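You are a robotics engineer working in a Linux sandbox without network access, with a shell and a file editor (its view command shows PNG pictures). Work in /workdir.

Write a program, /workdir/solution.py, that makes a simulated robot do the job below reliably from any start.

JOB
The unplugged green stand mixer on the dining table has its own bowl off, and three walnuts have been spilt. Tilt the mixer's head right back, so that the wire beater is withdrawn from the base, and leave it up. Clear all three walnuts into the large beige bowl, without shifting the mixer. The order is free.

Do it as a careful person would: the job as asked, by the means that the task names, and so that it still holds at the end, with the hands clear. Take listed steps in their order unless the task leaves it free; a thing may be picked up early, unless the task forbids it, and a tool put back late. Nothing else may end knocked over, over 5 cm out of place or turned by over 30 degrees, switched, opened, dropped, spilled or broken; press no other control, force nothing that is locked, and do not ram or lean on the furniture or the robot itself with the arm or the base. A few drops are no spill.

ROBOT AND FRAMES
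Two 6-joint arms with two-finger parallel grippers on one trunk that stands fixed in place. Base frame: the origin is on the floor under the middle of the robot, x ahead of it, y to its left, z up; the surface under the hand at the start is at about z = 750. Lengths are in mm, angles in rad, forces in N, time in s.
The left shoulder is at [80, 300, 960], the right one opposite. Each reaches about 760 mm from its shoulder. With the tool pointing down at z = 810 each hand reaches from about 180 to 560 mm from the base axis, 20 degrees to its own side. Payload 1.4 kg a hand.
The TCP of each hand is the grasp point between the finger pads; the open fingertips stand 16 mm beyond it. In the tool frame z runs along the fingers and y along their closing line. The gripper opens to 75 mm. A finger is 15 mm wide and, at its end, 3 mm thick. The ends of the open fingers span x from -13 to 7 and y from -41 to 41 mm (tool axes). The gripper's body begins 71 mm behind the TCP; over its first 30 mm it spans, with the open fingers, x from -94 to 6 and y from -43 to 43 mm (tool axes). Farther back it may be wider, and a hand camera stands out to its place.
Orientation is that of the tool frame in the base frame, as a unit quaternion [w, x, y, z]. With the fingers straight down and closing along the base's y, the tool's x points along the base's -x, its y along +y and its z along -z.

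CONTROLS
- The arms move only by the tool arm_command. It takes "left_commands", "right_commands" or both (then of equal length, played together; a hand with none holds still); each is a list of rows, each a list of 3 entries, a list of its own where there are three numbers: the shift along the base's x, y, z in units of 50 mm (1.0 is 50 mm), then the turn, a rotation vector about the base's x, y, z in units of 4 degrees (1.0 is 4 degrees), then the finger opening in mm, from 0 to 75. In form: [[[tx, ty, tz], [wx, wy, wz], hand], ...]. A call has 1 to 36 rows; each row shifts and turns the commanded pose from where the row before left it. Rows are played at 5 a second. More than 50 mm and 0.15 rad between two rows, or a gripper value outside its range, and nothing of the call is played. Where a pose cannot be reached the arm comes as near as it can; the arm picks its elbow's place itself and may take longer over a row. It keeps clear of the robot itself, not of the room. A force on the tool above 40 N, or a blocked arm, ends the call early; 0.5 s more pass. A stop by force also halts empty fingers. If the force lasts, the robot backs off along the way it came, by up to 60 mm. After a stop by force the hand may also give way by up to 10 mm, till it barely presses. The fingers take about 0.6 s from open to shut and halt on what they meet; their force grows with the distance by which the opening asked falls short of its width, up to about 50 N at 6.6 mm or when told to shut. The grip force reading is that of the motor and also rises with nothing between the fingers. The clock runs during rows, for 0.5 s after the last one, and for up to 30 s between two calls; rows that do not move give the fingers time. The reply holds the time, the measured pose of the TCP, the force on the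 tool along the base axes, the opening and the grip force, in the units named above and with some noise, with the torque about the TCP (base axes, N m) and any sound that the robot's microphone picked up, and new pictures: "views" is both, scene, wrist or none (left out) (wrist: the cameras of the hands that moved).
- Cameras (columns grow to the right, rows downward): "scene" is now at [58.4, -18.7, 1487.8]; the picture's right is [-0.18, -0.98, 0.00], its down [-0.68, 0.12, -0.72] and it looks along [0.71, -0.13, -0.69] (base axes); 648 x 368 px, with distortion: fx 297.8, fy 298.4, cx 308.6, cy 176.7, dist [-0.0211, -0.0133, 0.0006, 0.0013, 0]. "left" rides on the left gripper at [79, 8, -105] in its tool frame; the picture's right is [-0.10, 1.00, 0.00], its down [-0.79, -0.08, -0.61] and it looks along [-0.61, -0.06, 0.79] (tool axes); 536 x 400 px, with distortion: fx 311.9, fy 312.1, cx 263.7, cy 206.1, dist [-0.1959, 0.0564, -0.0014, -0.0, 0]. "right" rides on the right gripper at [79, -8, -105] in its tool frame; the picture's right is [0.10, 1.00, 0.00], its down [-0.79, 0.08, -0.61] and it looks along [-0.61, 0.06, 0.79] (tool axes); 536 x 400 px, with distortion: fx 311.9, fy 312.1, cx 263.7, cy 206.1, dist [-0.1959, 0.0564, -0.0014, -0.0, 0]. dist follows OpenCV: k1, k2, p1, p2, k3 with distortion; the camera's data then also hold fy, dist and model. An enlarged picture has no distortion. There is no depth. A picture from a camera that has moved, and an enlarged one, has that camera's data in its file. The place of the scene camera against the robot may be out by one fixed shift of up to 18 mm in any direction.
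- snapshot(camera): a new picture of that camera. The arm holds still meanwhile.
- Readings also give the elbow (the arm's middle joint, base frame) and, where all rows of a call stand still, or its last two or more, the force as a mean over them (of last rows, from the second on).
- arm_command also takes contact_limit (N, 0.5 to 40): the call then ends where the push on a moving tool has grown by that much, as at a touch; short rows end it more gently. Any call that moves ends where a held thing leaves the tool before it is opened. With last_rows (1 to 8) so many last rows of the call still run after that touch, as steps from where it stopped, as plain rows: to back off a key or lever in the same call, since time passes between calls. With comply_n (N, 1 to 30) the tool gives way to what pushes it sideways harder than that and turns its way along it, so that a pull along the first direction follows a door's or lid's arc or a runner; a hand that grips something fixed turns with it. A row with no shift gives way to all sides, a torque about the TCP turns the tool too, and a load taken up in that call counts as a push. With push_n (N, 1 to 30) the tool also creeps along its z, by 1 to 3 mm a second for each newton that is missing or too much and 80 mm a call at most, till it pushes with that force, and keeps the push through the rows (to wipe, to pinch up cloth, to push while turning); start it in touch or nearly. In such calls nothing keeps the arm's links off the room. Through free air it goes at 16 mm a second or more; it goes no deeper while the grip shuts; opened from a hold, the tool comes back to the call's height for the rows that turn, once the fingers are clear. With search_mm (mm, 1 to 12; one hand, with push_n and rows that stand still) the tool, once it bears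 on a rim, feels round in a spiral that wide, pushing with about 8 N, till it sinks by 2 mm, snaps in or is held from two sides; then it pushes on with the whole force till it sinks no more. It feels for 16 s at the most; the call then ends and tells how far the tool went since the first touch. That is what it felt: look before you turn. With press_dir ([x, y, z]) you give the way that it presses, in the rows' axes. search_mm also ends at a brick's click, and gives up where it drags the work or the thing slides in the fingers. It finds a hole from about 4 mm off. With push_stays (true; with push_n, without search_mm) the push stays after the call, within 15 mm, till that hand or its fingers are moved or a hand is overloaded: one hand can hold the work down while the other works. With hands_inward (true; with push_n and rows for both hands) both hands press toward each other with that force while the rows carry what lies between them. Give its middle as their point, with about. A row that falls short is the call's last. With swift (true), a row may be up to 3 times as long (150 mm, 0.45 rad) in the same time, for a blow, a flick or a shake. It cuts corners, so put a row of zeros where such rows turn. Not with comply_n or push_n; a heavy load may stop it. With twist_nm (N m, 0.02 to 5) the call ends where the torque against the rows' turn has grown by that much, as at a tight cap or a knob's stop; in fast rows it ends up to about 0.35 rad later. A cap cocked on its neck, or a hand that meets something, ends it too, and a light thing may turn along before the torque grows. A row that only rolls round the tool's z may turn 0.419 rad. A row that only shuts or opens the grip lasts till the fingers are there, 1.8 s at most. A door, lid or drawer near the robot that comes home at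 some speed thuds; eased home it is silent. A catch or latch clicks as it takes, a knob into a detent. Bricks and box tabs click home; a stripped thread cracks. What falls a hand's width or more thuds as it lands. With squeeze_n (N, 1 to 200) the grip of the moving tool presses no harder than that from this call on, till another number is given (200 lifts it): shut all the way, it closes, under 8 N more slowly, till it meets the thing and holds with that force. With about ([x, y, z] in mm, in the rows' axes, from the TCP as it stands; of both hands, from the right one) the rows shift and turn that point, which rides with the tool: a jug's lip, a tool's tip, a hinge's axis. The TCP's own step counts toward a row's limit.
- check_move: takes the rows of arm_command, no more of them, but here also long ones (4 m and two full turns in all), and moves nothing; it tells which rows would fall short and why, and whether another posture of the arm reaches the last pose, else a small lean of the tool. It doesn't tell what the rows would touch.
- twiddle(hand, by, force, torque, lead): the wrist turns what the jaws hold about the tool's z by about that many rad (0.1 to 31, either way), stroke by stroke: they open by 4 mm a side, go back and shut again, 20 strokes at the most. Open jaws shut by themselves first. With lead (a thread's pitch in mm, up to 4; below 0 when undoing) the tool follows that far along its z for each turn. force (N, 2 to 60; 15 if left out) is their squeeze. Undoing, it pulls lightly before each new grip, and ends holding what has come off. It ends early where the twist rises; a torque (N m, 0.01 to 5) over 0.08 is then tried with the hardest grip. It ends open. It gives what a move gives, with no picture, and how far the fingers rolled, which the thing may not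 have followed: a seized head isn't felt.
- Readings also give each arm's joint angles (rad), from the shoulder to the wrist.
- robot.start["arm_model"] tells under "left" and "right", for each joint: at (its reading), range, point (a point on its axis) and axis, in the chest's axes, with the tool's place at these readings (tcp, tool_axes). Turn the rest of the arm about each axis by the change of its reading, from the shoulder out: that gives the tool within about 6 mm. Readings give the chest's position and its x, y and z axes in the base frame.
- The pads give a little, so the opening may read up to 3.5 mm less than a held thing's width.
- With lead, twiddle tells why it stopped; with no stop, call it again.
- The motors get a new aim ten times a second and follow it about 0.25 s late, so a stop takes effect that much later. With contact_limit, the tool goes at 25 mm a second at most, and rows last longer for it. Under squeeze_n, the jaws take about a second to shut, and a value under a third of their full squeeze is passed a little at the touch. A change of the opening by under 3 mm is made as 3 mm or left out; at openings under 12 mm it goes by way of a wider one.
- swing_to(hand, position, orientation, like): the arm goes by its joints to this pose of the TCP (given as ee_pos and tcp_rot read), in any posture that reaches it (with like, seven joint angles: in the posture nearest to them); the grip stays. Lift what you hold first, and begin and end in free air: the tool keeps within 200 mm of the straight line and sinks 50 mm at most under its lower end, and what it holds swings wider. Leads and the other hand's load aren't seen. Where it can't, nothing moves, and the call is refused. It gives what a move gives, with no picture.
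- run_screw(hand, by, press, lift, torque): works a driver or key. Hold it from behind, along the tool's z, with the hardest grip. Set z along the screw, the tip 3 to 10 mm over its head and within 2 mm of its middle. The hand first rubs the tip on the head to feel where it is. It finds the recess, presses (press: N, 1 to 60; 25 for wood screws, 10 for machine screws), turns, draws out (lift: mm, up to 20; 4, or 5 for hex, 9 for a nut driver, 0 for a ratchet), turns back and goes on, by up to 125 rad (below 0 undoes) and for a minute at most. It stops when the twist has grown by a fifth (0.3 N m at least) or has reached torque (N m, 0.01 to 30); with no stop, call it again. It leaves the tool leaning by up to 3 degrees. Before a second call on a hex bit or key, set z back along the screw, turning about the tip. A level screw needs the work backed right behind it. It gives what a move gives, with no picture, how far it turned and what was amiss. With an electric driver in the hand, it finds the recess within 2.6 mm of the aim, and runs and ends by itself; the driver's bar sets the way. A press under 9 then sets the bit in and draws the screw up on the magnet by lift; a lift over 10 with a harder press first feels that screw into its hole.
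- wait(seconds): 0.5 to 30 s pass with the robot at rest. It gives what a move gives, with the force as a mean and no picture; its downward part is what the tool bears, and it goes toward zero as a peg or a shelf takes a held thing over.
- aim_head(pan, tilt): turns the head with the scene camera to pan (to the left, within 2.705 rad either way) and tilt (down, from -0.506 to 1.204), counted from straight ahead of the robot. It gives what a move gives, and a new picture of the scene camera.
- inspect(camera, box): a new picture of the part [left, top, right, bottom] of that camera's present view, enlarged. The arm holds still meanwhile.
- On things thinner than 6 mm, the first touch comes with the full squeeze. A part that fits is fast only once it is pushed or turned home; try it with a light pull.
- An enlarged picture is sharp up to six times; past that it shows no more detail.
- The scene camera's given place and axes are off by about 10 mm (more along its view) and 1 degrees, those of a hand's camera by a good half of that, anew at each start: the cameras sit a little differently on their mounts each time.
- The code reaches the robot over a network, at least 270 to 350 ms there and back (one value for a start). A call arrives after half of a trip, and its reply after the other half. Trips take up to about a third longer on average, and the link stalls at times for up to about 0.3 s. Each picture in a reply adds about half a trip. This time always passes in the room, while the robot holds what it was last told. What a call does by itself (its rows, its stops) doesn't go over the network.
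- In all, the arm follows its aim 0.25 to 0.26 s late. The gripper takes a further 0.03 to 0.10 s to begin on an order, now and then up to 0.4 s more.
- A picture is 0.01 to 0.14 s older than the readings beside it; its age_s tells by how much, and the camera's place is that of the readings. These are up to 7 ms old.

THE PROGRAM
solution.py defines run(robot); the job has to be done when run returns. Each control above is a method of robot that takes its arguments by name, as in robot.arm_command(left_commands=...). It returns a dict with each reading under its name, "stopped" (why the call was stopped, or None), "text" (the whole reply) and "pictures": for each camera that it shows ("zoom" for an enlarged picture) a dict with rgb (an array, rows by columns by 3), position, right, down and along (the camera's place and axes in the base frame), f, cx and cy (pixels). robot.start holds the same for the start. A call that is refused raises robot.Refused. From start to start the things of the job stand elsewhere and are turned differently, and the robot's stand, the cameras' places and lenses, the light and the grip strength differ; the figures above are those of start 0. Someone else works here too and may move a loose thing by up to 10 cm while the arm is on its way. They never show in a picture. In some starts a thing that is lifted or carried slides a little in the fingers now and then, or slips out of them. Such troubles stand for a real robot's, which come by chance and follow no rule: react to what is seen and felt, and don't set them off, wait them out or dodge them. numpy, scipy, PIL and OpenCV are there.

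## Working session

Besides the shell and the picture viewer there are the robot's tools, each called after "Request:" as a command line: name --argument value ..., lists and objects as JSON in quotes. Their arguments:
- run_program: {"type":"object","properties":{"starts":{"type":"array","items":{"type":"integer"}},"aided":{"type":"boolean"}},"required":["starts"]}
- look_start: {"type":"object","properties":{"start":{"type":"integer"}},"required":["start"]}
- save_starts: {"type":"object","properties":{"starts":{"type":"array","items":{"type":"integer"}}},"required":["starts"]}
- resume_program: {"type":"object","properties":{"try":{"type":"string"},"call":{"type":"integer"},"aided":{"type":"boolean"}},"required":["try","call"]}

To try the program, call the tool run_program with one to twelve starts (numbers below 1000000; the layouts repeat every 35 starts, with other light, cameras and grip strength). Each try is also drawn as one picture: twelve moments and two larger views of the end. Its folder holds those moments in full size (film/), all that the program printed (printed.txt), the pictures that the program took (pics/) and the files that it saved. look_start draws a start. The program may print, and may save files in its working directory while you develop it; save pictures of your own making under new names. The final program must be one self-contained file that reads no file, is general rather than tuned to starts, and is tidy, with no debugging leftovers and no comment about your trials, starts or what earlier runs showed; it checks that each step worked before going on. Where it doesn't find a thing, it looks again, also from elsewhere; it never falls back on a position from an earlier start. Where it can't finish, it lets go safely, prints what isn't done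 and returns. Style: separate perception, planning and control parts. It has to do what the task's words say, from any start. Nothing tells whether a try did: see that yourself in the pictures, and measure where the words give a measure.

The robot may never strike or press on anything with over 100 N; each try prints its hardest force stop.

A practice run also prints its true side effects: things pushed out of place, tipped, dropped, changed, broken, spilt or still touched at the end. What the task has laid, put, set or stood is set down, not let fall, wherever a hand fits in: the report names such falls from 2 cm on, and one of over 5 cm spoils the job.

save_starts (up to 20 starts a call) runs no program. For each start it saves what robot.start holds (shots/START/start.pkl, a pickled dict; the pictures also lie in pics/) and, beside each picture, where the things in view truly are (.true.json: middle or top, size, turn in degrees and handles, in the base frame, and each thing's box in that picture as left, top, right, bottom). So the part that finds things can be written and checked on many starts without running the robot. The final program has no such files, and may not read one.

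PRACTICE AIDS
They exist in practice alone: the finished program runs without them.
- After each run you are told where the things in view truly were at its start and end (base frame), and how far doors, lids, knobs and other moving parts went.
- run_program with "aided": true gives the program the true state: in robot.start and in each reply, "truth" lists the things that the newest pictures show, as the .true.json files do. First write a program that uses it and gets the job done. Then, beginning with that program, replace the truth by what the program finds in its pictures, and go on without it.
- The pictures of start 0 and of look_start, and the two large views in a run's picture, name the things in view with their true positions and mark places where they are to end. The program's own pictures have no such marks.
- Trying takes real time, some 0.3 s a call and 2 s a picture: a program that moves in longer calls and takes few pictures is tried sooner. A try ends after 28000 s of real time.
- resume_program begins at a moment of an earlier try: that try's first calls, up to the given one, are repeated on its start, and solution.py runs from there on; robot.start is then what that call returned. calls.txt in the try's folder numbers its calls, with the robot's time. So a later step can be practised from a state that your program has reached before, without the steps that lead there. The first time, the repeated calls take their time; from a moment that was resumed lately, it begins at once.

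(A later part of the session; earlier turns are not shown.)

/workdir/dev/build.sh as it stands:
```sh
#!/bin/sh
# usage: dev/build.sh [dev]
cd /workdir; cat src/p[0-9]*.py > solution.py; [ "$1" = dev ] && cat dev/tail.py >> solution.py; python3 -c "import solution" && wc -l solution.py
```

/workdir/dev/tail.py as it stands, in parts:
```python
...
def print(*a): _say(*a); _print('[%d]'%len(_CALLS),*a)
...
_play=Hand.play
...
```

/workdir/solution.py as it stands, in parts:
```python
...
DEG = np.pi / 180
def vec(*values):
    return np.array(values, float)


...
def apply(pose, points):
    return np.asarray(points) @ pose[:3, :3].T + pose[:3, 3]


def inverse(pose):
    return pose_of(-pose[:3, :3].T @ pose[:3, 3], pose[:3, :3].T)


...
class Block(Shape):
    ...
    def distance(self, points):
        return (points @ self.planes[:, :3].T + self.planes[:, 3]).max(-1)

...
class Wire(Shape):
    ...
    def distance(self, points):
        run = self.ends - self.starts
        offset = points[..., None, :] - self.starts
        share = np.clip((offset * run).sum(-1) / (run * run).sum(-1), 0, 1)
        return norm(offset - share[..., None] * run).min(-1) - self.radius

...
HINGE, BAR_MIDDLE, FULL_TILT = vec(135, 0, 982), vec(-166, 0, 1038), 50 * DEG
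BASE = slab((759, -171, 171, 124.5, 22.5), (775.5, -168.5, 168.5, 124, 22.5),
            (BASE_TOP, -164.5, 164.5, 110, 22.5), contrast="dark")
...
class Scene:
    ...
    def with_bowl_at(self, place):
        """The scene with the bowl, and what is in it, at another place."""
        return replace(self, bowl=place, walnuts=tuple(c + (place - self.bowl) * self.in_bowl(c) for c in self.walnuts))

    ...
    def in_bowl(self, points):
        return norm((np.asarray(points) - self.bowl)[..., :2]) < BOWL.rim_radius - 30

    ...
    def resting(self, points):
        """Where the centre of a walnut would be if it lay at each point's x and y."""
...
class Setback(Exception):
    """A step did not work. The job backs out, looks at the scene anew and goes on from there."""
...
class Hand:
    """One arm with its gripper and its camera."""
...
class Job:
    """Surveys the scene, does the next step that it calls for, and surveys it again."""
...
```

```bash
cd /workdir; grep -v "from .* push" runs/015_start127/log.txt | cut -c1-200 | sed -n 1,60p; sed -n 86,100p runs/015_start127/calls.txt | cut -c1-200
```

```text
mounts [(array([-6. ,  0.3, 14.4]), 0.98), (array([3.1, 6.5, 0.8]), 0.98)]
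  [4] fit_mixer [713.2   3.4   0. ] yaw 44.5 tilt 0.2 sup 0.85 [('r head', -0.0)]
  [4] find_bowl [393.4  91.7   0.2] tw [ 0. -0.] sup 1.00 err [-11.  -6.   0.]
  [5] find_bowl [393.4  91.2   1.7] tw [ 0. -0.] sup 0.84 err [-11.  -7.   2.]
  [5] find_walnuts  (3)
  [6] find_walnuts [570. -38. 800.] e[-10. -10.  -0.] [ 669. -138.  800.] e[-10. -11.  -0.] [634. -74. 805.] e[ -9. -10.  -1.] (3)
  plan_lift right [-90.   28.3   1.8  -2.7 -18.5] 1 6 merit -5.4
  [8] align* shift [1.9 4.4 4.3] turn [1.  0.3 0.2] sup 0.85
  [11] align* shift [-1.7  1.4  3.6] turn [ 0.8 -0.5  0.1] sup 0.75
  [15] align* shift [-0.3  2.9  0.7] turn [-0.  -0.2  0.2] sup 0.70
   [18] right open 0 width 10.9 force 28.7 tcp [ 594.6 -108.1 1046.7]
   [59] right open 26 width 25.9 force 0.0 tcp [ 699.5   -1.9 1263. ]
  [63] fit_mixer [713.4  12.5   0. ] yaw 44.6 tilt 50.0 sup 0.80 [('r head', 49.6)]
  [63] find_bowl [393.5 100.6   0.2] tw [ 0. -0.] sup 1.00 err [-11.   3.   0.]
  [64] find_bowl [393.4  99.9   1.8] tw [ 0. -0.] sup 0.88 err [-11.   2.   2.]
  [64] find_walnuts  (3)
  [65] find_walnuts [570. -29. 800.] e[-10.  -1.  -0.] [ 669. -129.  800.] e[-10.  -2.  -0.] [634. -65. 805.] e[-10.  -1.  -1.] (3)
  plan_drop_off left [384.3 107.6 781.8] [-33.   8.   1.] merit -2.1 (4s)
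  plan_drop_off right [375.4  84.  782.8] [52. 17.  5.] merit -2.8 (4s)
  plan_clearing right [570.4 -29.3 799.6] [28. 37. -0.] merit -1.0 (10s)
  [67] find_walnuts* [580. -21. 811.] e[ 0.  7. 11.] (3)
  [69] find_walnuts* [579. -22. 808.] e[-1.  6.  8.] (3)
  [71] find_walnuts* [580. -21. 807.] e[0. 7. 7.] (3)
   [74] right open 0 width 32.9 force 16.6 tcp [576.7 -22.4 810.7]
  plan_drop_off right [375.4  84.  782.8] [52. 17.  5.] merit -2.8 (4s)
  [77] find_bowl* [400.6 105.4   4.8] tw [ 3.2 -0.6] sup 1.00 err [-3.  7.  5.]
  [77] find_walnuts*  (3)
  plan_drop_off right [384.5  90.2 785.8] [52. 17.  5.] merit -2.7 (2s)
   [80] right open 44 width 44.0 force 0.1 tcp [382.3  88.4 792.5]
  [84] fit_mixer [713.4  12.5   0. ] yaw 44.6 tilt 50.0 sup 0.81 [('r head', 49.7)]
  [84] find_bowl [393.4 100.6   0.2] tw [ 0. -0.] sup 1.00 err [-11.   3.   0.]
  [85] find_bowl [393.3  99.8   1.9] tw [ 0. -0.] sup 0.90 err [-11.   2.   2.]
  [85] find_walnuts [372.  76. 774.] e[-10.   1.   3.] (3)
  [86] find_walnuts [ 669. -129.  800.] e[-10.  -2.  -0.] [634. -65. 805.] e[-10.  -1.  -1.] (3)
  plan_drop_off left [392.1 121.4 782.4] [-63.   5.  12.] merit -2.7 (4s)
  plan_drop_off right [381.  122.9 782.9] [55. 17. 63.] merit -5.9 (4s)
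  plan_clearing right [ 668.5 -129.2  799.6] [20. 46.  0.] merit -2.0 (11s)
  [88] find_walnuts* [ 684. -122.  811.] e[ 5.  5. 11.] (3)
  [90] find_walnuts* [ 682. -122.  809.] e[3. 5. 9.] (3)
  [92] find_walnuts* [ 682. -123.  808.] e[3. 4. 8.] (3)
   [94] right open 0 width 32.8 force 14.6 tcp [ 677.6 -124.4  812.4]
  plan_drop_off right [381.  122.9 782.9] [55. 17. 63.] merit -5.9 (4s)
  [97] find_bowl* [401.5 107.9   7.7] tw [ 2.8 -0.2] sup 1.00 err [-3. 10.  8.]
  [97] find_walnuts* [384.  86. 772.] e[ 2. 11.  1.] (3)
  plan_drop_off right [373.3 132.3 789. ] [55. 17. 63.] merit -6.4 (2s)
   [100] right open 44 width 43.8 force 0.1 tcp [373.1 132.5 795.5]
  [104] fit_mixer [713.4  12.5   0. ] yaw 44.6 tilt 50.0 sup 0.80 [('r head', 49.7)]
  [104] find_bowl [393.3 100.6   0.2] tw [ 0. -0.] sup 1.00 err [-11.   3.   0.]
  [105] find_bowl [393.3  99.8   1.8] tw [ 0. -0.] sup 0.88 err [-11.   2.   2.]
  [105] find_walnuts [372.  74. 774.] e[-10.   0.   3.] [355. 119. 785.] e[-14.  -1.  13.] (3)
  [106] find_walnuts [634. -65. 805.] e[-10.  -1.  -1.] (3)
  plan_drop_off left [406.1 112.6 782.4] [-36.   9.  18.] merit -2.9 (5s)
  plan_drop_off right [416.5  92.2 782.4] [ 92.  24. -18.] merit -5.3 (4s)
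  plan_clearing right [634.  -65.1 805. ] [22. 54.  0.] merit -2.5 (10s)
  [108] find_walnuts* [648. -56. 818.] e[ 4.  8. 12.] (3)
  [111] find_walnuts* [646. -56. 815.] e[2. 8. 9.] (3)
  [113] find_walnuts* [645. -58. 815.] e[1. 6. 9.] (3)
   [116] right open 0 width 32.9 force 17.1 tcp [639.7 -59.5 817.7]
  plan_drop_off right [416.5  92.2 782.4] [ 92.  24. -18.] merit -5.3 (4s)
  [119] find_bowl* [402.6 107.6   5.7] tw [ 1.6 -1. ] sup 0.97 err [-1. 10.  6.]
86 198.8 s inspect
87 215.0 s arm_command
88 215.4 s snapshot
89 218.1 s arm_command
90 218.5 s snapshot
91 220.8 s arm_command
92 221.2 s snapshot
93 223.1 s arm_command
94 227.0 s arm_command
95 229.4 s arm_command
96 240.8 s arm_command
97 241.1 s snapshot
98 247.8 s arm_command
99 249.5 s arm_command
100 251.4 s arm_command
```

```bash
cd /workdir; grep -v "from .* push" runs/015_start124/log.txt | cut -c1-200 | sed -n 1,70p; cat runs/015_start124/printed.txt
```

```text
mounts [(array([ 3.4, -0.6, -1.6]), 0.98), (array([0.2, 0.3, 2.2]), 1.0)]
  [4] fit_mixer [680.7  10.2   0. ] yaw 0.7 tilt 0.0 sup 0.87 [('r head', -0.0)]
  [4] find_bowl [475.3 339.6  -0.4] tw [-0.  0.] sup 0.98 err [ 4. 11. -0.]
  [5] find_bowl [475.2 337.8  -0.3] tw [-0.  0.] sup 0.94 err [ 4.  9. -0.]
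  [5] find_walnuts  (3)
  [6] find_walnuts [570.   9. 805.] e[10.  9. -1.] [551. -62. 800.] e[11.  8. -0.] [549.  78. 800.] e[ 9.  8. -0.] (3)
  plan_lift left [ 90.   -4.7 -14.5   1.1 -15.1] 0 6 merit -2.8
  [8] align* shift [-16.7 -11.2  12.3] turn [ 0.1 -0.4 -2. ] sup 0.87
  [11] align* shift [2.2 1.4 1. ] turn [ 0.2 -0.3  0.3] sup 0.82
  [13] align* shift [-0.1  0.1  0.4] turn [ 0.1 -0.3 -0.1] sup 0.71
   [14] left open 0 width 10.8 force 29.7 tcp [ 496.7   -0.6 1051.4]
   [51] left open 26 width 25.7 force 0.1 tcp [ 647.3    3.2 1266.9]
  [55] fit_mixer [666.6   0.7   0. ] yaw 0.6 tilt 50.1 sup 0.79 [('r head', 49.9)]
  [55] find_bowl [461.8 330.9  -0.5] tw [-0.  0.] sup 0.99 err [-9.  2. -0.]
  [56] find_bowl [461.6 328.1  -0.4] tw [-0.  0.] sup 0.91 err [-9. -1. -0.]
  [56] find_walnuts  (3)
  [57] find_walnuts [556.  -1. 805.] e[-4. -1. -1.] [537. -72. 800.] e[-3. -2. -0.] [535.  68. 800.] e[-5. -2. -0.] (3)
  plan_drop_off left [447.  325.7 779.9] [ 6.  8. -0.] merit -2.1 (4s)
  plan_clearing left [535.2  68.2 799.7] [-27.  37.   0.] merit -1.0 (8s)
  [59] find_walnuts* [542.  58. 808.] e[  2. -12.   8.] (3)
  [61] find_walnuts* [541.  61. 808.] e[ 1. -9.  8.] (3)
  [65] find_walnuts* [543.  62. 806.] e[ 3. -8.  6.] (3)
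   [68] left open 0 width 32.9 force 16.1 tcp [538.9  64.8 809.5]
  plan_drop_off left [447.  325.7 779.9] [ 6.  8. -0.] merit -2.1 (4s)
  [71] find_bowl* [470.8 328.4  -0.6] tw [-0.4 -2.2] sup 1.00 err [-0. -1. -1.]
  [71] find_walnuts*  (3)
  plan_drop_off left [460.2 327.8 779.6] [ 6.  8. -0.] merit -2.0 (2s)
   [74] left open 44 width 43.7 force 0.1 tcp [457.7 328.2 784.4]
  [78] fit_mixer [666.5   0.7   0. ] yaw 0.6 tilt 50.1 sup 0.79 [('r head', 49.9)]
  [78] find_bowl [462.2 331.1  -0.5] tw [-0.  0.] sup 1.00 err [-9.  2. -0.]
  [79] find_bowl [461.6 328.1  -0.3] tw [-0.  0.] sup 0.93 err [-9. -1. -0.]
  [79] find_walnuts [442. 323. 772.] e[-8. -4.  1.] (3)
  [80] find_walnuts [556.  -1. 805.] e[-4. -1. -1.] [537. -72. 800.] e[-3. -2. -0.] (3)
  plan_drop_off left [477.2 325.7 777.6] [-4. 11. -1.] merit -3.2 (4s)
  plan_clearing left [536.9 -71.7 799.6] [-25.  40.   0.] merit -1.7 (8s)
  [82] find_walnuts* [543. -83. 810.] e[  3. -13.  10.] (3)
  [85] find_walnuts* [542. -81. 809.] e[  2. -11.   9.] (3)
  [88] find_walnuts* [543. -80. 808.] e[  3. -10.   8.] (3)
   [91] left open 0 width 32.9 force 14.6 tcp [539.3 -79.2 812. ]
  plan_drop_off left [477.2 325.7 777.6] [-4. 11. -1.] merit -3.2 (4s)
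  [94] find_bowl* [477.1 325.3  -1.1] tw [ 0.8 -1.1] sup 0.98 err [ 6. -4. -1.]
  [94] find_walnuts* [457. 324. 765.] e[ 7. -3. -6.] (3)
  plan_drop_off left [492.9 324.  778.4] [-4. 11. -1.] merit -3.1 (2s)
   [97] left open 44 width 43.7 force 0.1 tcp [491.5 323.4 785.3]
  [101] fit_mixer [666.6   0.7   0. ] yaw 0.6 tilt 50.0 sup 0.80 [('r head', 49.9)]
  [101] find_bowl [463.9 332.4  -0.5] tw [-0.  0.] sup 0.98 err [-9.  2. -0.]
  [102] find_bowl [463.7 329.5  -0.4] tw [-0.  0.] sup 0.91 err [-9. -0. -0.]
  [102] find_walnuts [476. 321. 772.] e[-8. -3.  1.] [442. 326. 772.] e[-8. -4.  1.] (3)
  [103] find_walnuts [556.  -1. 805.] e[-4. -1. -1.] (3)
  plan_drop_off left [463.7 361.9 780.6] [-90.   0.   0.] merit -4.7 (5s)
  plan_clearing left [556.3  -0.9 805. ] [-32.  54.   0.] merit -2.5 (7s)
  [105] find_walnuts* [564. -15. 817.] e[  4. -15.  11.] (3)
  [108] find_walnuts* [564. -13. 816.] e[  4. -13.  10.] (3)
  [113] find_walnuts* [563.  -8. 816.] e[ 3. -8. 10.] (3)
   [118] left open 0 width 32.5 force 16.4 tcp [557.8  -5.3 818.5]
  plan_drop_off left [463.7 361.9 780.6] [-90.   0.   0.] merit -4.7 (5s)
  [121] find_bowl* [474.1 329.4   0.7] tw [-0.5 -1.4] sup 1.00 err [ 1. -1.  1.]
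  [121] find_walnuts* [455. 332. 780.] e[5. 2. 9.] [486. 319. 769.] e[ 2. -5. -2.] (3)
  plan_drop_off left [474.5 361.9 781.7] [-90.   0.   0.] merit -4.6 (2s)
   [124] left open 44 width 43.7 force 0.1 tcp [475.  362.8 788.2]
  [128] fit_mixer [666.6   0.7   0. ] yaw 0.6 tilt 50.0 sup 0.80 [('r head', 49.9)]
  [128] find_bowl [464.1 332.6  -0.5] tw [-0.  0.] sup 0.98 err [-9.  3. -0.]
  [129] find_bowl [463.7 329.5  -0.5] tw [-0.  0.] sup 0.94 err [-9. -0. -0.]
  [129] find_walnuts [476. 321. 771.] e[-8. -3.  0.] [437. 325. 772.] e[-11.  -3.   1.] [460. 351. 771.] e[-8. -3. -1.] (3)
  [130] find_walnuts  (3)
Done: the head is right back and the walnuts are in the bowl.
time 329.1 cpu 87
[130] Done: the head is right back and the walnuts are in the bowl.
[130] time 329.1 cpu 87
```

Request:
run_program --starts '[200,201,202,203,204,205,206,207,208,209,210,211]' --aided false

```text
start 200: the program ran to its end; ended at 335 s after 134 calls; force stops 0; side effects: none; picture: runs/016_start200/film.png
truly, at the start (base frame, mm): stand mixer head middle [681.0, 0.0, 1036.0], turned to -0.0 degrees (shut 0.0, open 50.0); walnut middle [540.0, -70.0, 800.0], turned 0.0 degrees; batter bowl middle [482.0, 286.0, 796.0], turned -112.0 degrees; walnut middle [540.0, 70.0, 800.0], turned 0.0 degrees; walnut middle [560.0, 0.0, 806.0], turned 0.0 degrees; stand mixer beater middle [600.0, 0.0, 881.0], turned to 0.0 degrees (shut 0.0, open 180.0); stand mixer middle [670.0, 0.0, 862.0], turned -90.0 degrees
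truly, at the end (base frame, mm): stand mixer head middle [766.0, 0.0, 1112.0], turned to 50.0 degrees (shut 0.0, open 50.0); walnut middle [460.0, 292.0, 771.0], turned 24.0 degrees; batter bowl middle [482.0, 286.0, 796.0], turned -112.0 degrees; walnut middle [493.0, 281.0, 771.0], turned 24.0 degrees; walnut middle [492.0, 318.0, 773.0], turned -48.0 degrees
truly, parts that move: stand mixer head turns from 0 (shut) to 50 (open) degrees: -0 at the start, -0 to 50 on the way, 50 at the end; stand mixer beater turns from 0 (shut) to 180 (open) degrees: 0 at the start, 0 to 0 on the way, 0 at the end; stand mixer speed dial turns from 0 (shut) to 120 (open) degrees: 0 at the start, 0 to 0 on the way, 0 at the end
[134] Done: the head is right back and the walnuts are in the bowl.
[134] time 332.1 cpu 82

start 201: the program ran to its end; ended at 314 s after 127 calls; force stops 0; side effects: none; picture: runs/016_start201/film.png
truly, at the start (base frame, mm): stand mixer head middle [681.0, 0.0, 1036.0], turned to -0.0 degrees (shut 0.0, open 50.0); walnut middle [540.0, -70.0, 800.0], turned 0.0 degrees; batter bowl middle [477.0, 324.0, 796.0], turned -95.0 degrees; walnut middle [540.0, 70.0, 800.0], turned 0.0 degrees; walnut middle [560.0, 0.0, 806.0], turned 0.0 degrees; stand mixer beater middle [600.0, 0.0, 881.0], turned to 0.0 degrees (shut 0.0, open 180.0); stand mixer middle [670.0, 0.0, 862.0], turned -90.0 degrees; stand mixer speed dial middle [755.0, -73.0, 1038.0], turned to 0.0 degrees (shut 0.0, open 120.0)
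truly, at the end (base frame, mm): stand mixer head middle [766.0, 0.0, 1112.0], turned to 50.0 degrees (shut 0.0, open 50.0); walnut middle [442.0, 331.0, 773.0], turned 26.0 degrees; batter bowl middle [477.0, 324.0, 796.0], turned -95.0 degrees; walnut middle [492.0, 339.0, 772.0], turned 152.0 degrees; walnut middle [481.0, 307.0, 773.0], turned 110.0 degrees
truly, parts that move: stand mixer head turns from 0 (shut) to 50 (open) degrees: -0 at the start, -0 to 50 on the way, 50 at the end; stand mixer beater turns from 0 (shut) to 180 (open) degrees: 0 at the start, 0 to 0 on the way, 0 at the end; stand mixer speed dial turns from 0 (shut) to 120 (open) degrees: 0 at the start, 0 to 0 on the way, 0 at the end
[127] Done: the head is right back and the walnuts are in the bowl.
[127] time 311.8 cpu 82

start 202: the program ran to its end; ended at 328 s after 139 calls; force stops 0; side effects: none; picture: runs/016_start202/film.png
truly, at the start (base frame, mm): stand mixer head middle [681.0, -100.0, 1036.0], turned to -0.0 degrees (shut 0.0, open 50.0); walnut middle [540.0, -170.0, 800.0], turned 0.0 degrees; batter bowl middle [600.0, 203.0, 796.0], turned -45.0 degrees; walnut middle [540.0, -30.0, 800.0], turned 0.0 degrees; walnut middle [560.0, -100.0, 806.0], turned 0.0 degrees; stand mixer beater middle [600.0, -100.0, 881.0], turned to 0.0 degrees (shut 0.0, open 180.0); stand mixer middle [670.0, -100.0, 862.0], turned -90.0 degrees
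truly, at the end (base frame, mm): stand mixer head middle [766.0, -100.0, 1112.0], turned to 49.9 degrees (shut 0.0, open 50.0); walnut middle [569.0, 214.0, 771.0], turned 14.0 degrees; batter bowl middle [600.0, 203.0, 796.0], turned -45.0 degrees; walnut middle [608.0, 243.0, 772.0], turned -19.0 degrees; walnut middle [589.0, 175.0, 773.0], turned 89.0 degrees
truly, parts that move: stand mixer head turns from 0 (shut) to 50 (open) degrees: -0 at the start, -0 to 50 on the way, 49.9 at the end; stand mixer beater turns from 0 (shut) to 180 (open) degrees: 0 at the start, 0 to 0 on the way, 0 at the end; stand mixer speed dial turns from 0 (shut) to 120 (open) degrees: 0 at the start, 0 to 0 on the way, 0 at the end
[139] Done: the head is right back and the walnuts are in the bowl.
[139] time 325.8 cpu 80

start 203: the program ran to its end; ended at 320 s after 133 calls; force stops 0; side effects: none; picture: runs/016_start203/film.png
truly, at the start (base frame, mm): stand mixer head middle [731.0, -50.0, 1036.0], turned to -0.0 degrees (shut 0.0, open 50.0); walnut middle [590.0, -120.0, 800.0], turned 0.0 degrees; batter bowl middle [513.0, 271.0, 796.0], turned 140.0 degrees; walnut middle [590.0, 20.0, 800.0], turned 0.0 degrees; walnut middle [610.0, -50.0, 806.0], turned 0.0 degrees; stand mixer beater middle [650.0, -50.0, 881.0], turned to 0.0 degrees (shut 0.0, open 180.0); stand mixer middle [720.0, -50.0, 862.0], turned -90.0 degrees
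truly, at the end (base frame, mm): stand mixer head middle [816.0, -50.0, 1112.0], turned to 49.9 degrees (shut 0.0, open 50.0); walnut middle [489.0, 273.0, 771.0], turned 19.0 degrees; batter bowl middle [513.0, 271.0, 796.0], turned 140.0 degrees; walnut middle [523.0, 269.0, 771.0], turned 37.0 degrees; walnut middle [509.0, 299.0, 773.0], turned -15.0 degrees
truly, parts that move: stand mixer head turns from 0 (shut) to 50 (open) degrees: -0 at the start, -0 to 50 on the way, 49.9 at the end; stand mixer beater turns from 0 (shut) to 180 (open) degrees: 0 at the start, 0 to 0 on the way, 0 at the end; stand mixer speed dial turns from 0 (shut) to 120 (open) degrees: 0 at the start, 0 to 0 on the way, 0 at the end
[133] Done: the head is right back and the walnuts are in the bowl.
[133] time 317.1 cpu 74

start 204: the program ran to its end; ended at 319 s after 139 calls; force stops 0; side effects: none; picture: runs/016_start204/film.png
truly, at the start (base frame, mm): stand mixer head middle [623.0, -128.0, 1036.0], turned to -0.0 degrees (shut 0.0, open 50.0); walnut middle [474.0, -78.0, 800.0], turned -45.0 degrees; batter bowl middle [697.0, 178.0, 796.0], turned 29.0 degrees; walnut middle [573.0, 21.0, 800.0], turned -45.0 degrees; walnut middle [537.0, -42.0, 806.0], turned -45.0 degrees; stand mixer speed dial middle [624.0, -232.0, 1038.0], turned to 0.0 degrees (shut 0.0, open 120.0); stand mixer beater middle [566.0, -71.0, 881.0], turned to 0.0 degrees (shut 0.0, open 180.0); stand mixer middle [615.0, -120.0, 862.0], turned -135.0 degrees; stand mixer cord middle [799.0, -273.0, 761.0]
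truly, at the end (base frame, mm): stand mixer head middle [683.0, -188.0, 1112.0], turned to 49.9 degrees (shut 0.0, open 50.0); walnut middle [682.0, 195.0, 771.0], turned -17.0 degrees; batter bowl middle [697.0, 179.0, 796.0], turned 29.0 degrees; walnut middle [687.0, 144.0, 771.0], turned 9.0 degrees; walnut middle [716.0, 219.0, 774.0], turned -70.0 degrees; stand mixer speed dial middle [667.0, -275.0, 1056.0], turned to 0.0 degrees (shut 0.0, open 120.0); stand mixer middle [615.0, -120.0, 862.0], turned -135.0 degrees
truly, parts that move: stand mixer head turns from 0 (shut) to 50 (open) degrees: -0 at the start, -0 to 50 on the way, 49.9 at the end; stand mixer speed dial turns from 0 (shut) to 120 (open) degrees: 0 at the start, 0 to 0 on the way, 0 at the end; stand mixer beater turns from 0 (shut) to 180 (open) degrees: 0 at the start, 0 to 0.1 on the way, 0.1 at the end
[139] Done: the head is right back and the walnuts are in the bowl.
[139] time 316.2 cpu 66

start 205: the program ran to its end; ended at 378 s after 161 calls; force stops 0; side effects: none; picture: runs/016_start205/film.png
truly, at the start (base frame, mm): stand mixer head middle [731.0, -150.0, 1036.0], turned to -0.0 degrees (shut 0.0, open 50.0); walnut middle [590.0, -220.0, 800.0], turned 0.0 degrees; batter bowl middle [583.0, 183.0, 796.0], turned -93.0 degrees; walnut middle [590.0, -80.0, 800.0], turned 0.0 degrees; walnut middle [610.0, -150.0, 806.0], turned 0.0 degrees; stand mixer beater middle [650.0, -150.0, 881.0], turned to 0.0 degrees (shut 0.0, open 180.0); stand mixer middle [720.0, -150.0, 862.0], turned -90.0 degrees
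truly, at the end (base frame, mm): stand mixer head middle [816.0, -150.0, 1112.0], turned to 49.9 degrees (shut 0.0, open 50.0); walnut middle [553.0, 194.0, 771.0], turned 16.0 degrees; batter bowl middle [583.0, 183.0, 796.0], turned -92.0 degrees; walnut middle [581.0, 159.0, 773.0], turned 64.0 degrees; walnut middle [602.0, 203.0, 773.0], turned -23.0 degrees; stand mixer beater middle [646.0, -150.0, 1074.0], turned to 0.1 degrees (shut 0.0, open 180.0)
truly, parts that move: stand mixer head turns from 0 (shut) to 50 (open) degrees: -0 at the start, -0 to 50 on the way, 49.9 at the end; stand mixer beater turns from 0 (shut) to 180 (open) degrees: 0 at the start, 0 to 0.1 on the way, 0.1 at the end; stand mixer speed dial turns from 0 (shut) to 120 (open) degrees: 0 at the start, 0 to 0 on the way, 0 at the end
[161] Done: the head is right back and the walnuts are in the bowl.
[161] time 375.2 cpu 82

start 206: the program ran to its end; ended at 332 s after 135 calls; force stops 0; side effects: none; picture: runs/016_start206/film.png
truly, at the start (base frame, mm): stand mixer head middle [681.0, 0.0, 1036.0], turned to -0.0 degrees (shut 0.0, open 50.0); walnut middle [540.0, -70.0, 800.0], turned 0.0 degrees; batter bowl middle [455.0, 285.0, 796.0], turned 144.0 degrees; walnut middle [540.0, 70.0, 800.0], turned 0.0 degrees; walnut middle [560.0, 0.0, 806.0], turned 0.0 degrees; stand mixer beater middle [600.0, 0.0, 881.0], turned to 0.0 degrees (shut 0.0, open 180.0); stand mixer middle [670.0, 0.0, 862.0], turned -90.0 degrees; stand mixer speed dial middle [755.0, -73.0, 1038.0], turned to 0.0 degrees (shut 0.0, open 120.0)
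truly, at the end (base frame, mm): stand mixer head middle [766.0, 0.0, 1112.0], turned to 50.0 degrees (shut 0.0, open 50.0); walnut middle [437.0, 286.0, 771.0], turned 22.0 degrees; batter bowl middle [455.0, 285.0, 796.0], turned 144.0 degrees; walnut middle [472.0, 281.0, 771.0], turned 30.0 degrees; walnut middle [472.0, 317.0, 773.0], turned -47.0 degrees
truly, parts that move: stand mixer head turns from 0 (shut) to 50 (open) degrees: -0 at the start, -0 to 50 on the way, 50 at the end; stand mixer beater turns from 0 (shut) to 180 (open) degrees: 0 at the start, 0 to 0 on the way, 0 at the end; stand mixer speed dial turns from 0 (shut) to 120 (open) degrees: 0 at the start, 0 to 0 on the way, 0 at the end
[135] Done: the head is right back and the walnuts are in the bowl.
[135] time 329.6 cpu 82

start 207: the program ran to its end; ended at 441 s after 198 calls; force stops 0; side effects: none; picture: runs/016_start207/film.png
truly, at the start (base frame, mm): stand mixer head middle [731.0, -150.0, 1036.0], turned to -0.0 degrees (shut 0.0, open 50.0); walnut middle [590.0, -220.0, 800.0], turned 0.0 degrees; batter bowl middle [553.0, 168.0, 796.0], turned -21.0 degrees; walnut middle [590.0, -80.0, 800.0], turned 0.0 degrees; walnut middle [610.0, -150.0, 806.0], turned 0.0 degrees; stand mixer beater middle [650.0, -150.0, 881.0], turned to 0.0 degrees (shut 0.0, open 180.0); stand mixer middle [720.0, -150.0, 862.0], turned -90.0 degrees
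truly, at the end (base frame, mm): stand mixer head middle [816.0, -150.0, 1112.0], turned to 50.0 degrees (shut 0.0, open 50.0); walnut middle [522.0, 176.0, 771.0], turned 17.0 degrees; batter bowl middle [553.0, 168.0, 796.0], turned -21.0 degrees; walnut middle [562.0, 202.0, 771.0], turned -19.0 degrees; walnut middle [547.0, 136.0, 771.0], turned 87.0 degrees
truly, parts that move: stand mixer head turns from 0 (shut) to 50 (open) degrees: -0 at the start, -0 to 50 on the way, 50 at the end; stand mixer beater turns from 0 (shut) to 180 (open) degrees: 0 at the start, 0 to 0.1 on the way, 0.1 at the end; stand mixer speed dial turns from 0 (shut) to 120 (open) degrees: 0 at the start, 0 to 0 on the way, 0 at the end
[198] Done: the head is right back and the walnuts are in the bowl.
[198] time 439.0 cpu 88

start 208: the program ran to its end; ended at 323 s after 131 calls; force stops 0; side effects: none; picture: runs/016_start208/film.png
truly, at the start (base frame, mm): stand mixer head middle [681.0, 0.0, 1036.0], turned to -0.0 degrees (shut 0.0, open 50.0); walnut middle [540.0, -70.0, 800.0], turned 0.0 degrees; batter bowl middle [541.0, 291.0, 796.0], turned -18.0 degrees; walnut middle [540.0, 70.0, 800.0], turned 0.0 degrees; walnut middle [560.0, 0.0, 806.0], turned 0.0 degrees; stand mixer beater middle [600.0, 0.0, 881.0], turned to 0.0 degrees (shut 0.0, open 180.0); stand mixer middle [670.0, 0.0, 862.0], turned -90.0 degrees; stand mixer speed dial middle [755.0, -73.0, 1038.0], turned to 0.0 degrees (shut 0.0, open 120.0)
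truly, at the end (base frame, mm): stand mixer head middle [766.0, 0.0, 1112.0], turned to 50.0 degrees (shut 0.0, open 50.0); walnut middle [514.0, 291.0, 771.0], turned 24.0 degrees; batter bowl middle [541.0, 291.0, 796.0], turned -18.0 degrees; walnut middle [547.0, 294.0, 773.0], turned 71.0 degrees; walnut middle [555.0, 257.0, 773.0], turned 122.0 degrees
truly, parts that move: stand mixer head turns from 0 (shut) to 50 (open) degrees: -0 at the start, -0 to 50 on the way, 50 at the end; stand mixer beater turns from 0 (shut) to 180 (open) degrees: 0 at the start, 0 to 0 on the way, 0 at the end; stand mixer speed dial turns from 0 (shut) to 120 (open) degrees: 0 at the start, 0 to 0 on the way, 0 at the end
[131] Done: the head is right back and the walnuts are in the bowl.
[131] time 320.6 cpu 80

start 209: the program ran to its end; ended at 408 s after 168 calls; force stops 0; side effects: none; picture: runs/016_start209/film.png
truly, at the start (base frame, mm): stand mixer head middle [731.0, -150.0, 1036.0], turned to -0.0 degrees (shut 0.0, open 50.0); walnut middle [590.0, -220.0, 800.0], turned 0.0 degrees; batter bowl middle [563.0, 157.0, 796.0], turned -66.0 degrees; walnut middle [590.0, -80.0, 800.0], turned 0.0 degrees; walnut middle [610.0, -150.0, 806.0], turned 0.0 degrees; stand mixer beater middle [650.0, -150.0, 881.0], turned to 0.0 degrees (shut 0.0, open 180.0); stand mixer middle [720.0, -150.0, 862.0], turned -90.0 degrees
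truly, at the end (base frame, mm): stand mixer head middle [816.0, -150.0, 1112.0], turned to 49.9 degrees (shut 0.0, open 50.0); walnut middle [528.0, 166.0, 771.0], turned 24.0 degrees; batter bowl middle [563.0, 157.0, 796.0], turned -66.0 degrees; walnut middle [567.0, 197.0, 773.0], turned -8.0 degrees; walnut middle [566.0, 133.0, 771.0], turned 77.0 degrees; stand mixer beater middle [646.0, -150.0, 1074.0], turned to 0.1 degrees (shut 0.0, open 180.0)
truly, parts that move: stand mixer head turns from 0 (shut) to 50 (open) degrees: -0 at the start, -0 to 50 on the way, 49.9 at the end; stand mixer beater turns from 0 (shut) to 180 (open) degrees: 0 at the start, 0 to 0.1 on the way, 0.1 at the end; stand mixer speed dial turns from 0 (shut) to 120 (open) degrees: 0 at the start, 0 to 0 on the way, 0 at the end
[168] Done: the head is right back and the walnuts are in the bowl.
[168] time 404.8 cpu 84

start 210: the program ran to its end; ended at 444 s after 191 calls; force stops 0; side effects: none; picture: runs/016_start210/film.png
truly, at the start (base frame, mm): stand mixer head middle [731.0, -150.0, 1036.0], turned to -0.0 degrees (shut 0.0, open 50.0); walnut middle [590.0, -220.0, 800.0], turned 0.0 degrees; batter bowl middle [575.0, 162.0, 796.0], turned 28.0 degrees; walnut middle [590.0, -80.0, 800.0], turned 0.0 degrees; walnut middle [610.0, -150.0, 806.0], turned 0.0 degrees; stand mixer beater middle [650.0, -150.0, 881.0], turned to 0.0 degrees (shut 0.0, open 180.0); stand mixer middle [720.0, -150.0, 862.0], turned -90.0 degrees
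truly, at the end (base frame, mm): stand mixer head middle [816.0, -150.0, 1112.0], turned to 49.9 degrees (shut 0.0, open 50.0); walnut middle [541.0, 174.0, 771.0], turned 14.0 degrees; batter bowl middle [575.0, 162.0, 796.0], turned 28.0 degrees; walnut middle [568.0, 134.0, 771.0], turned 72.0 degrees; walnut middle [582.0, 200.0, 773.0], turned 0.0 degrees
truly, parts that move: stand mixer head turns from 0 (shut) to 50 (open) degrees: -0 at the start, -0 to 50 on the way, 49.9 at the end; stand mixer beater turns from 0 (shut) to 180 (open) degrees: 0 at the start, 0 to 0.1 on the way, 0.1 at the end; stand mixer speed dial turns from 0 (shut) to 120 (open) degrees: 0 at the start, 0 to 0 on the way, 0 at the end
[191] Done: the head is right back and the walnuts are in the bowl.
[191] time 440.7 cpu 86

start 211: the program ran to its end; ended at 325 s after 126 calls; force stops 0; side effects: none; picture: runs/016_start211/film.png
truly, at the start (base frame, mm): stand mixer head middle [681.0, -100.0, 1036.0], turned to -0.0 degrees (shut 0.0, open 50.0); walnut middle [540.0, -170.0, 800.0], turned 0.0 degrees; batter bowl middle [552.0, 191.0, 796.0], turned -163.0 degrees; walnut middle [540.0, -30.0, 800.0], turned 0.0 degrees; walnut middle [560.0, -100.0, 806.0], turned 0.0 degrees; stand mixer beater middle [600.0, -100.0, 881.0], turned to 0.0 degrees (shut 0.0, open 180.0); stand mixer middle [670.0, -100.0, 862.0], turned -90.0 degrees; stand mixer speed dial middle [755.0, -173.0, 1038.0], turned to 0.0 degrees (shut 0.0, open 120.0)
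truly, at the end (base frame, mm): stand mixer head middle [766.0, -100.0, 1112.0], turned to 49.9 degrees (shut 0.0, open 50.0); walnut middle [524.0, 196.0, 771.0], turned 24.0 degrees; batter bowl middle [552.0, 191.0, 796.0], turned -163.0 degrees; walnut middle [564.0, 230.0, 773.0], turned -39.0 degrees; walnut middle [571.0, 184.0, 772.0], turned -157.0 degrees
truly, parts that move: stand mixer head turns from 0 (shut) to 50 (open) degrees: -0 at the start, -0 to 50 on the way, 49.9 at the end; stand mixer beater turns from 0 (shut) to 180 (open) degrees: 0 at the start, 0 to 0.1 on the way, 0.1 at the end; stand mixer speed dial turns from 0 (shut) to 120 (open) degrees: 0 at the start, 0 to 0 on the way, 0 at the end
[126] Done: the head is right back and the walnuts are in the bowl.
[126] time 322.6 cpu 81
```

```bash
cd /workdir; cp solution.py dev/solution_016.py; for s in 200 201 202 203 204 205 206 207 208 209 210 211; do echo "$s: $(grep -c 'open 0' runs/016_start$s/log.txt) grips; max push $(grep -o 'push [0-9.]*' runs/016_start$s/log.txt | sort -k2 -n | tail -1); bowl $(grep 'find_bowl ' runs/016_start$s/log.txt | awk 'NR%2==0' | sed 's/.*find_bowl \[ *\([-0-9.]*\) *\([-0-9.]*\).*/(\1,\2)/' | tr '\n' ' ')"; done; ls runs/009_start6; cut -c1-200 runs/009_start6/printed.txt | grep -n -i "bowl\|setback" | head -30
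```

```text
200: 4 grips; max push push 22.2; bowl (470.9,282.2) (498.3,288.6) (498.8,288.7) (498.8,288.7) (498.8,288.7) 
201: 4 grips; max push push 21.2; bowl (457.6,328.) (480.4,325.4) (480.6,325.4) (480.6,325.4) (480.6,325.4) 
202: 4 grips; max push push 16.3; bowl (606.,199.5) (586.4,203.6) (586.7,203.7) (586.7,203.7) (586.8,203.7) 
203: 4 grips; max push push 17.0; bowl (515.5,267.6) (505.8,266.8) (505.8,266.9) (505.8,266.9) (505.7,266.9) 
204: 4 grips; max push push 21.2; bowl (690.6,168.4) (689.6,181.8) (689.8,181.8) (690.2,181.8) (690.4,182.2) 
205: 5 grips; max push push 21.7; bowl (577.7,177.2) (580.3,186.1) (580.5,186.1) (580.5,186.1) (580.6,186.1) (580.5,186.1) 
206: 4 grips; max push push 20.3; bowl (442.8,291.1) (458.3,288.5) (458.3,288.6) (458.4,288.6) (458.5,288.6) 
207: 6 grips; max push push 21.3; bowl (558.4,161.6) (567.8,167.2) (568.,167.3) (568.,167.3) (568.,167.2) (568.,167.2) (568.1,167.3) 
208: 4 grips; max push push 19.2; bowl (523.7,300.) (536.2,295.2) (536.2,295.3) (536.4,295.2) (537.8,295.2) 
209: 5 grips; max push push 22.2; bowl (552.1,156.) (557.5,160.2) (557.7,160.2) (557.6,160.2) (557.7,160.2) (557.7,160.3) 
210: 6 grips; max push push 18.6; bowl (581.7,172.3) (579.4,159.8) (579.5,159.9) (579.5,159.8) (579.6,159.9) (579.6,159.9) (579.6,159.8) 
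211: 4 grips; max push push 18.4; bowl (551.3,192.) (551.2,192.) (551.3,192.1) (551.3,192.1) (551.3,192.1) 
calls.txt
film
film.png
log.pkl
pics
printed.txt
solution.py
3:  [4] find_bowl [396.2 132.5   0. ] sup 1.00 err [-3. 10.  0.]
4:  [5] find_bowl [395.4 131.6   0.9] sup 0.94 err [-4.  9.  1.]
55:  [65] find_bowl [407.2 122.4  -0. ] sup 1.00 err [ 8. -1. -0.]
56:  [66] find_bowl [406.5 121.6   0.7] sup 0.91 err [ 8. -1.  1.]
67:  [87] find_bowl [390.8 123.4  -4. ] sup 0.48 err [-6. -1. -4.]
69:Setback: the hand's camera does not find the bowl.
71:  [95] find_bowl [405.7 123.4  -0. ] sup 1.00 err [ 9. -1. -0.]
72:  [96] find_bowl [404.9 122.7   0.7] sup 0.89 err [ 8. -1.  1.]
83:  [117] find_bowl [365.5 122.4  -0.5] sup 0.48 err [-16. -12.  -1.]
85:Setback: the hand's camera does not find the bowl.
87:  [125] find_bowl [390.3 133.4   0. ] sup 1.00 err [ 8. -1.  0.]
88:  [126] find_bowl [389.4 132.7   0.9] sup 1.00 err [ 7. -1.  1.]
99:  [146] find_bowl [377.1 127.6   2.2] sup 0.55 err [-5. -6.  2.]
104:  [154] find_bowl [390.2 133.4   0. ] sup 1.00 err [ 8. -1.  0.]
105:  [155] find_bowl [389.4 132.8   0.9] sup 0.99 err [ 7. -1.  1.]
113:Setback: the walnut is no longer where it was.
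115:  [167] find_bowl [390.3 133.4   0. ] sup 1.00 err [ 8. -1.  0.]
116:  [168] find_bowl [389.4 132.7   0.9] sup 1.00 err [ 7. -1.  1.]
127:  [189] find_bowl [371.5 123.4  -4. ] sup 0.44 err [-10. -11.  -4.]
129:Setback: the hand's camera does not find the bowl.
131:  [197] find_bowl [390.2 133.4   0. ] sup 1.00 err [ 8. -1.  0.]
132:  [198] find_bowl [389.4 132.8   0.8] sup 0.99 err [ 7. -1.  1.]
140:Setback: the walnut is no longer where it was.
142:  [207] find_bowl [390.2 133.4   0. ] sup 1.00 err [ 8. -1.  0.]
143:  [208] find_bowl [389.4 132.7   0.9] sup 0.99 err [ 7. -1.  1.]
154:  [229] find_bowl [375.9 127.8  -6.9] sup 0.53 err [-6. -6. -7.]
159:  [237] find_bowl [390.3 133.5   0. ] sup 1.00 err [ 8. -0.  0.]
160:  [238] find_bowl [389.4 132.8   0.9] sup 0.99 err [ 7. -1.  1.]
168:Setback: the walnut is no longer where it was.
170:  [247] find_bowl [390.3 133.5  -0. ] sup 1.00 err [ 8. -0. -0.]
```

View /workdir/runs/016_start207/film.png

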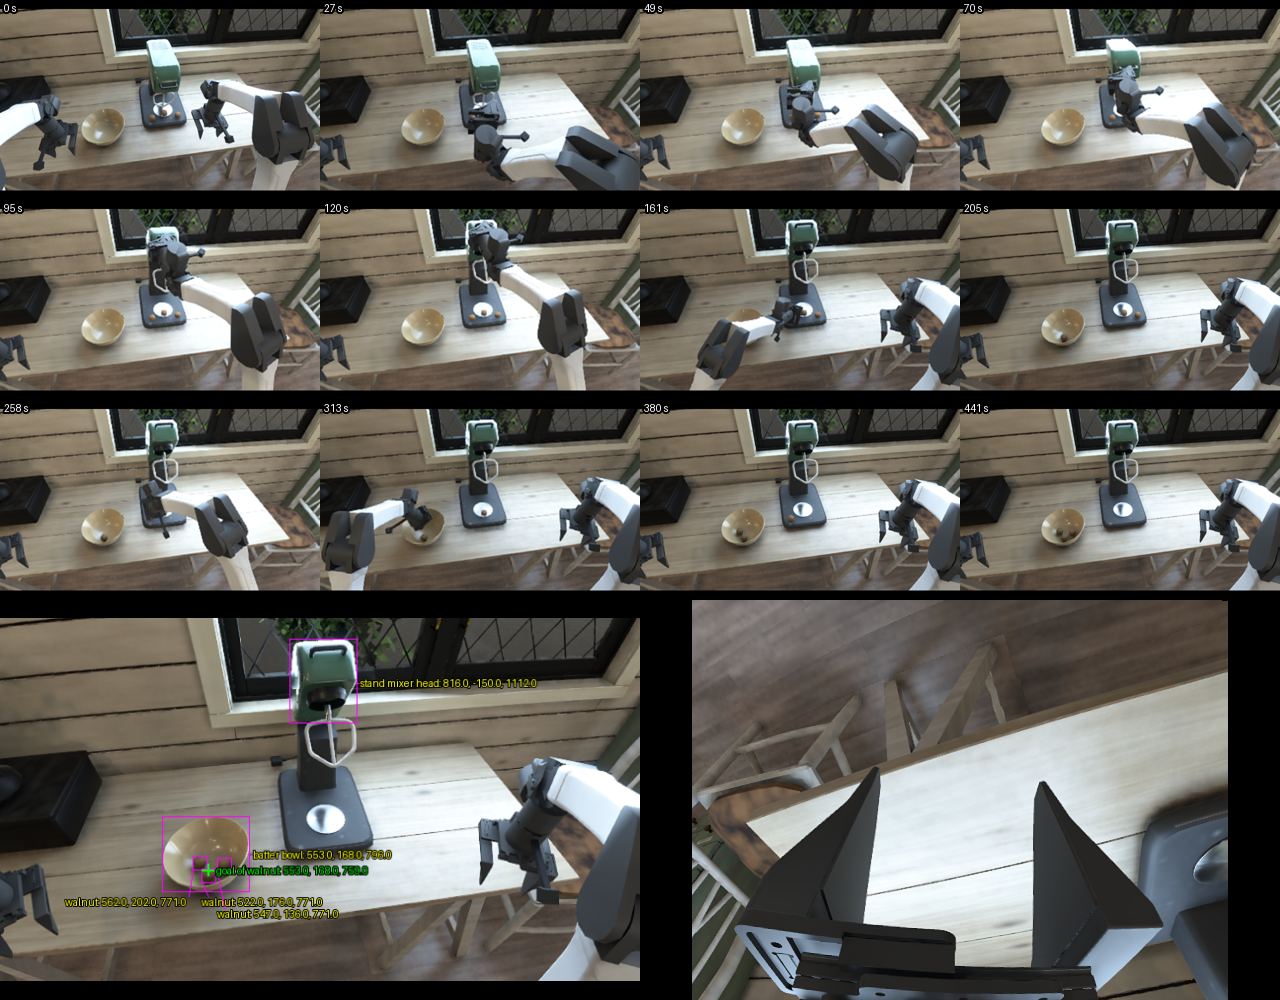

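```bash
cd /workdir; cat > dev/faults.py <<'EOF'


# ---------------- practice-only fault injection (never part of the final build) ----------------
_KINDS=KINDS
_F={}
def _faults_init(robot):
    rng=np.random.default_rng(int(np.asarray(robot.start['pictures']['scene']['rgb'],np.int64).sum()))
    _F.update(rng=rng,kind=_KINDS[rng.integers(len(_KINDS))],nth=int(rng.integers(3)),share=rng.uniform(0.1,0.9),count=0,done=False)
    print('FAULT',_F['kind'],_F['nth'],round(_F['share'],2))
def _due(kind):
    if _F['done'] or kind not in _F['kind'].split('+'): return False
    _F['count']+=1
    _F['done']=_F['count']>_F['nth']
    return _F['done']
_play3=Hand.play
def _play4(self,aims,still=1,**o):
    if self.held is not None and self.opening==0 and len(aims)>3 and _due('carry' if len(aims)>9 else 'short'):
        _play3(self,aims[:max(1,int(len(aims)*_F['share']))],0)
        print('DROP at',self.tcp)
        self.opening=45.0; _play(self,[self.aim],1); self.opening=0.0; _play(self,[self.aim],3)
        self.aim=self.pose
        raise Setback('injected slip')
    sc=_JOB[0].scene if _JOB[0] else None
    if _F['kind']=='bar' and not _F['done'] and still==3 and self.opening==0 and sc.tilt>_F['share']*FULL_TILT:
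        _F['done']=True; self.aim=self.pose
        raise Setback('injected stop at %.0f deg'%(sc.tilt/DEG))
    _play3(self,aims,still,**o)
Hand.play=_play4
_clear=Job.clear_walnut
def _clear2(self):
    sc,rng=self.scene,_F['rng']
    if _due('bowl'):
        for _ in range(200):
            a=rng.uniform(0,6.28); d=rng.uniform(40,100)*vec(np.cos(a),np.sin(a),0)
            if BASE.distance(apply(inverse(sc.mixer),sc.bowl+d+770*Z))>115: break
        print('BOWL believed off by',d); self.scene=sc.with_bowl_at(sc.bowl+d)
    if _due('walnut'):
        def off(c):
            a=rng.uniform(0,6.28); return sc.resting(c+rng.uniform(15,60)*vec(np.cos(a),np.sin(a),0))
        self.scene=replace(sc,walnuts=tuple(c if sc.in_bowl(c) else off(c) for c in sc.walnuts)); print('WALNUTS believed at',self.scene.walnuts)
    _clear(self)
Job.clear_walnut=_clear2
_run=run
def run(robot):
    _faults_init(robot); _run(robot)
EOF
cat > dev/buildf.sh <<'EOF'
#!/bin/sh
# usage: dev/buildf.sh "['carry','bowl']"   (practice-only build with injected faults; run aided)
cd /workdir; cat src/p[0-9]*.py dev/tail.py > solution.py; sed "s/^_KINDS=KINDS/_KINDS=$1/" dev/faults.py >> solution.py; python3 -c "import solution" && wc -l solution.py
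EOF
chmod +x dev/buildf.sh; dev/buildf.sh "['carry']"
```

```text
1721 solution.py
```

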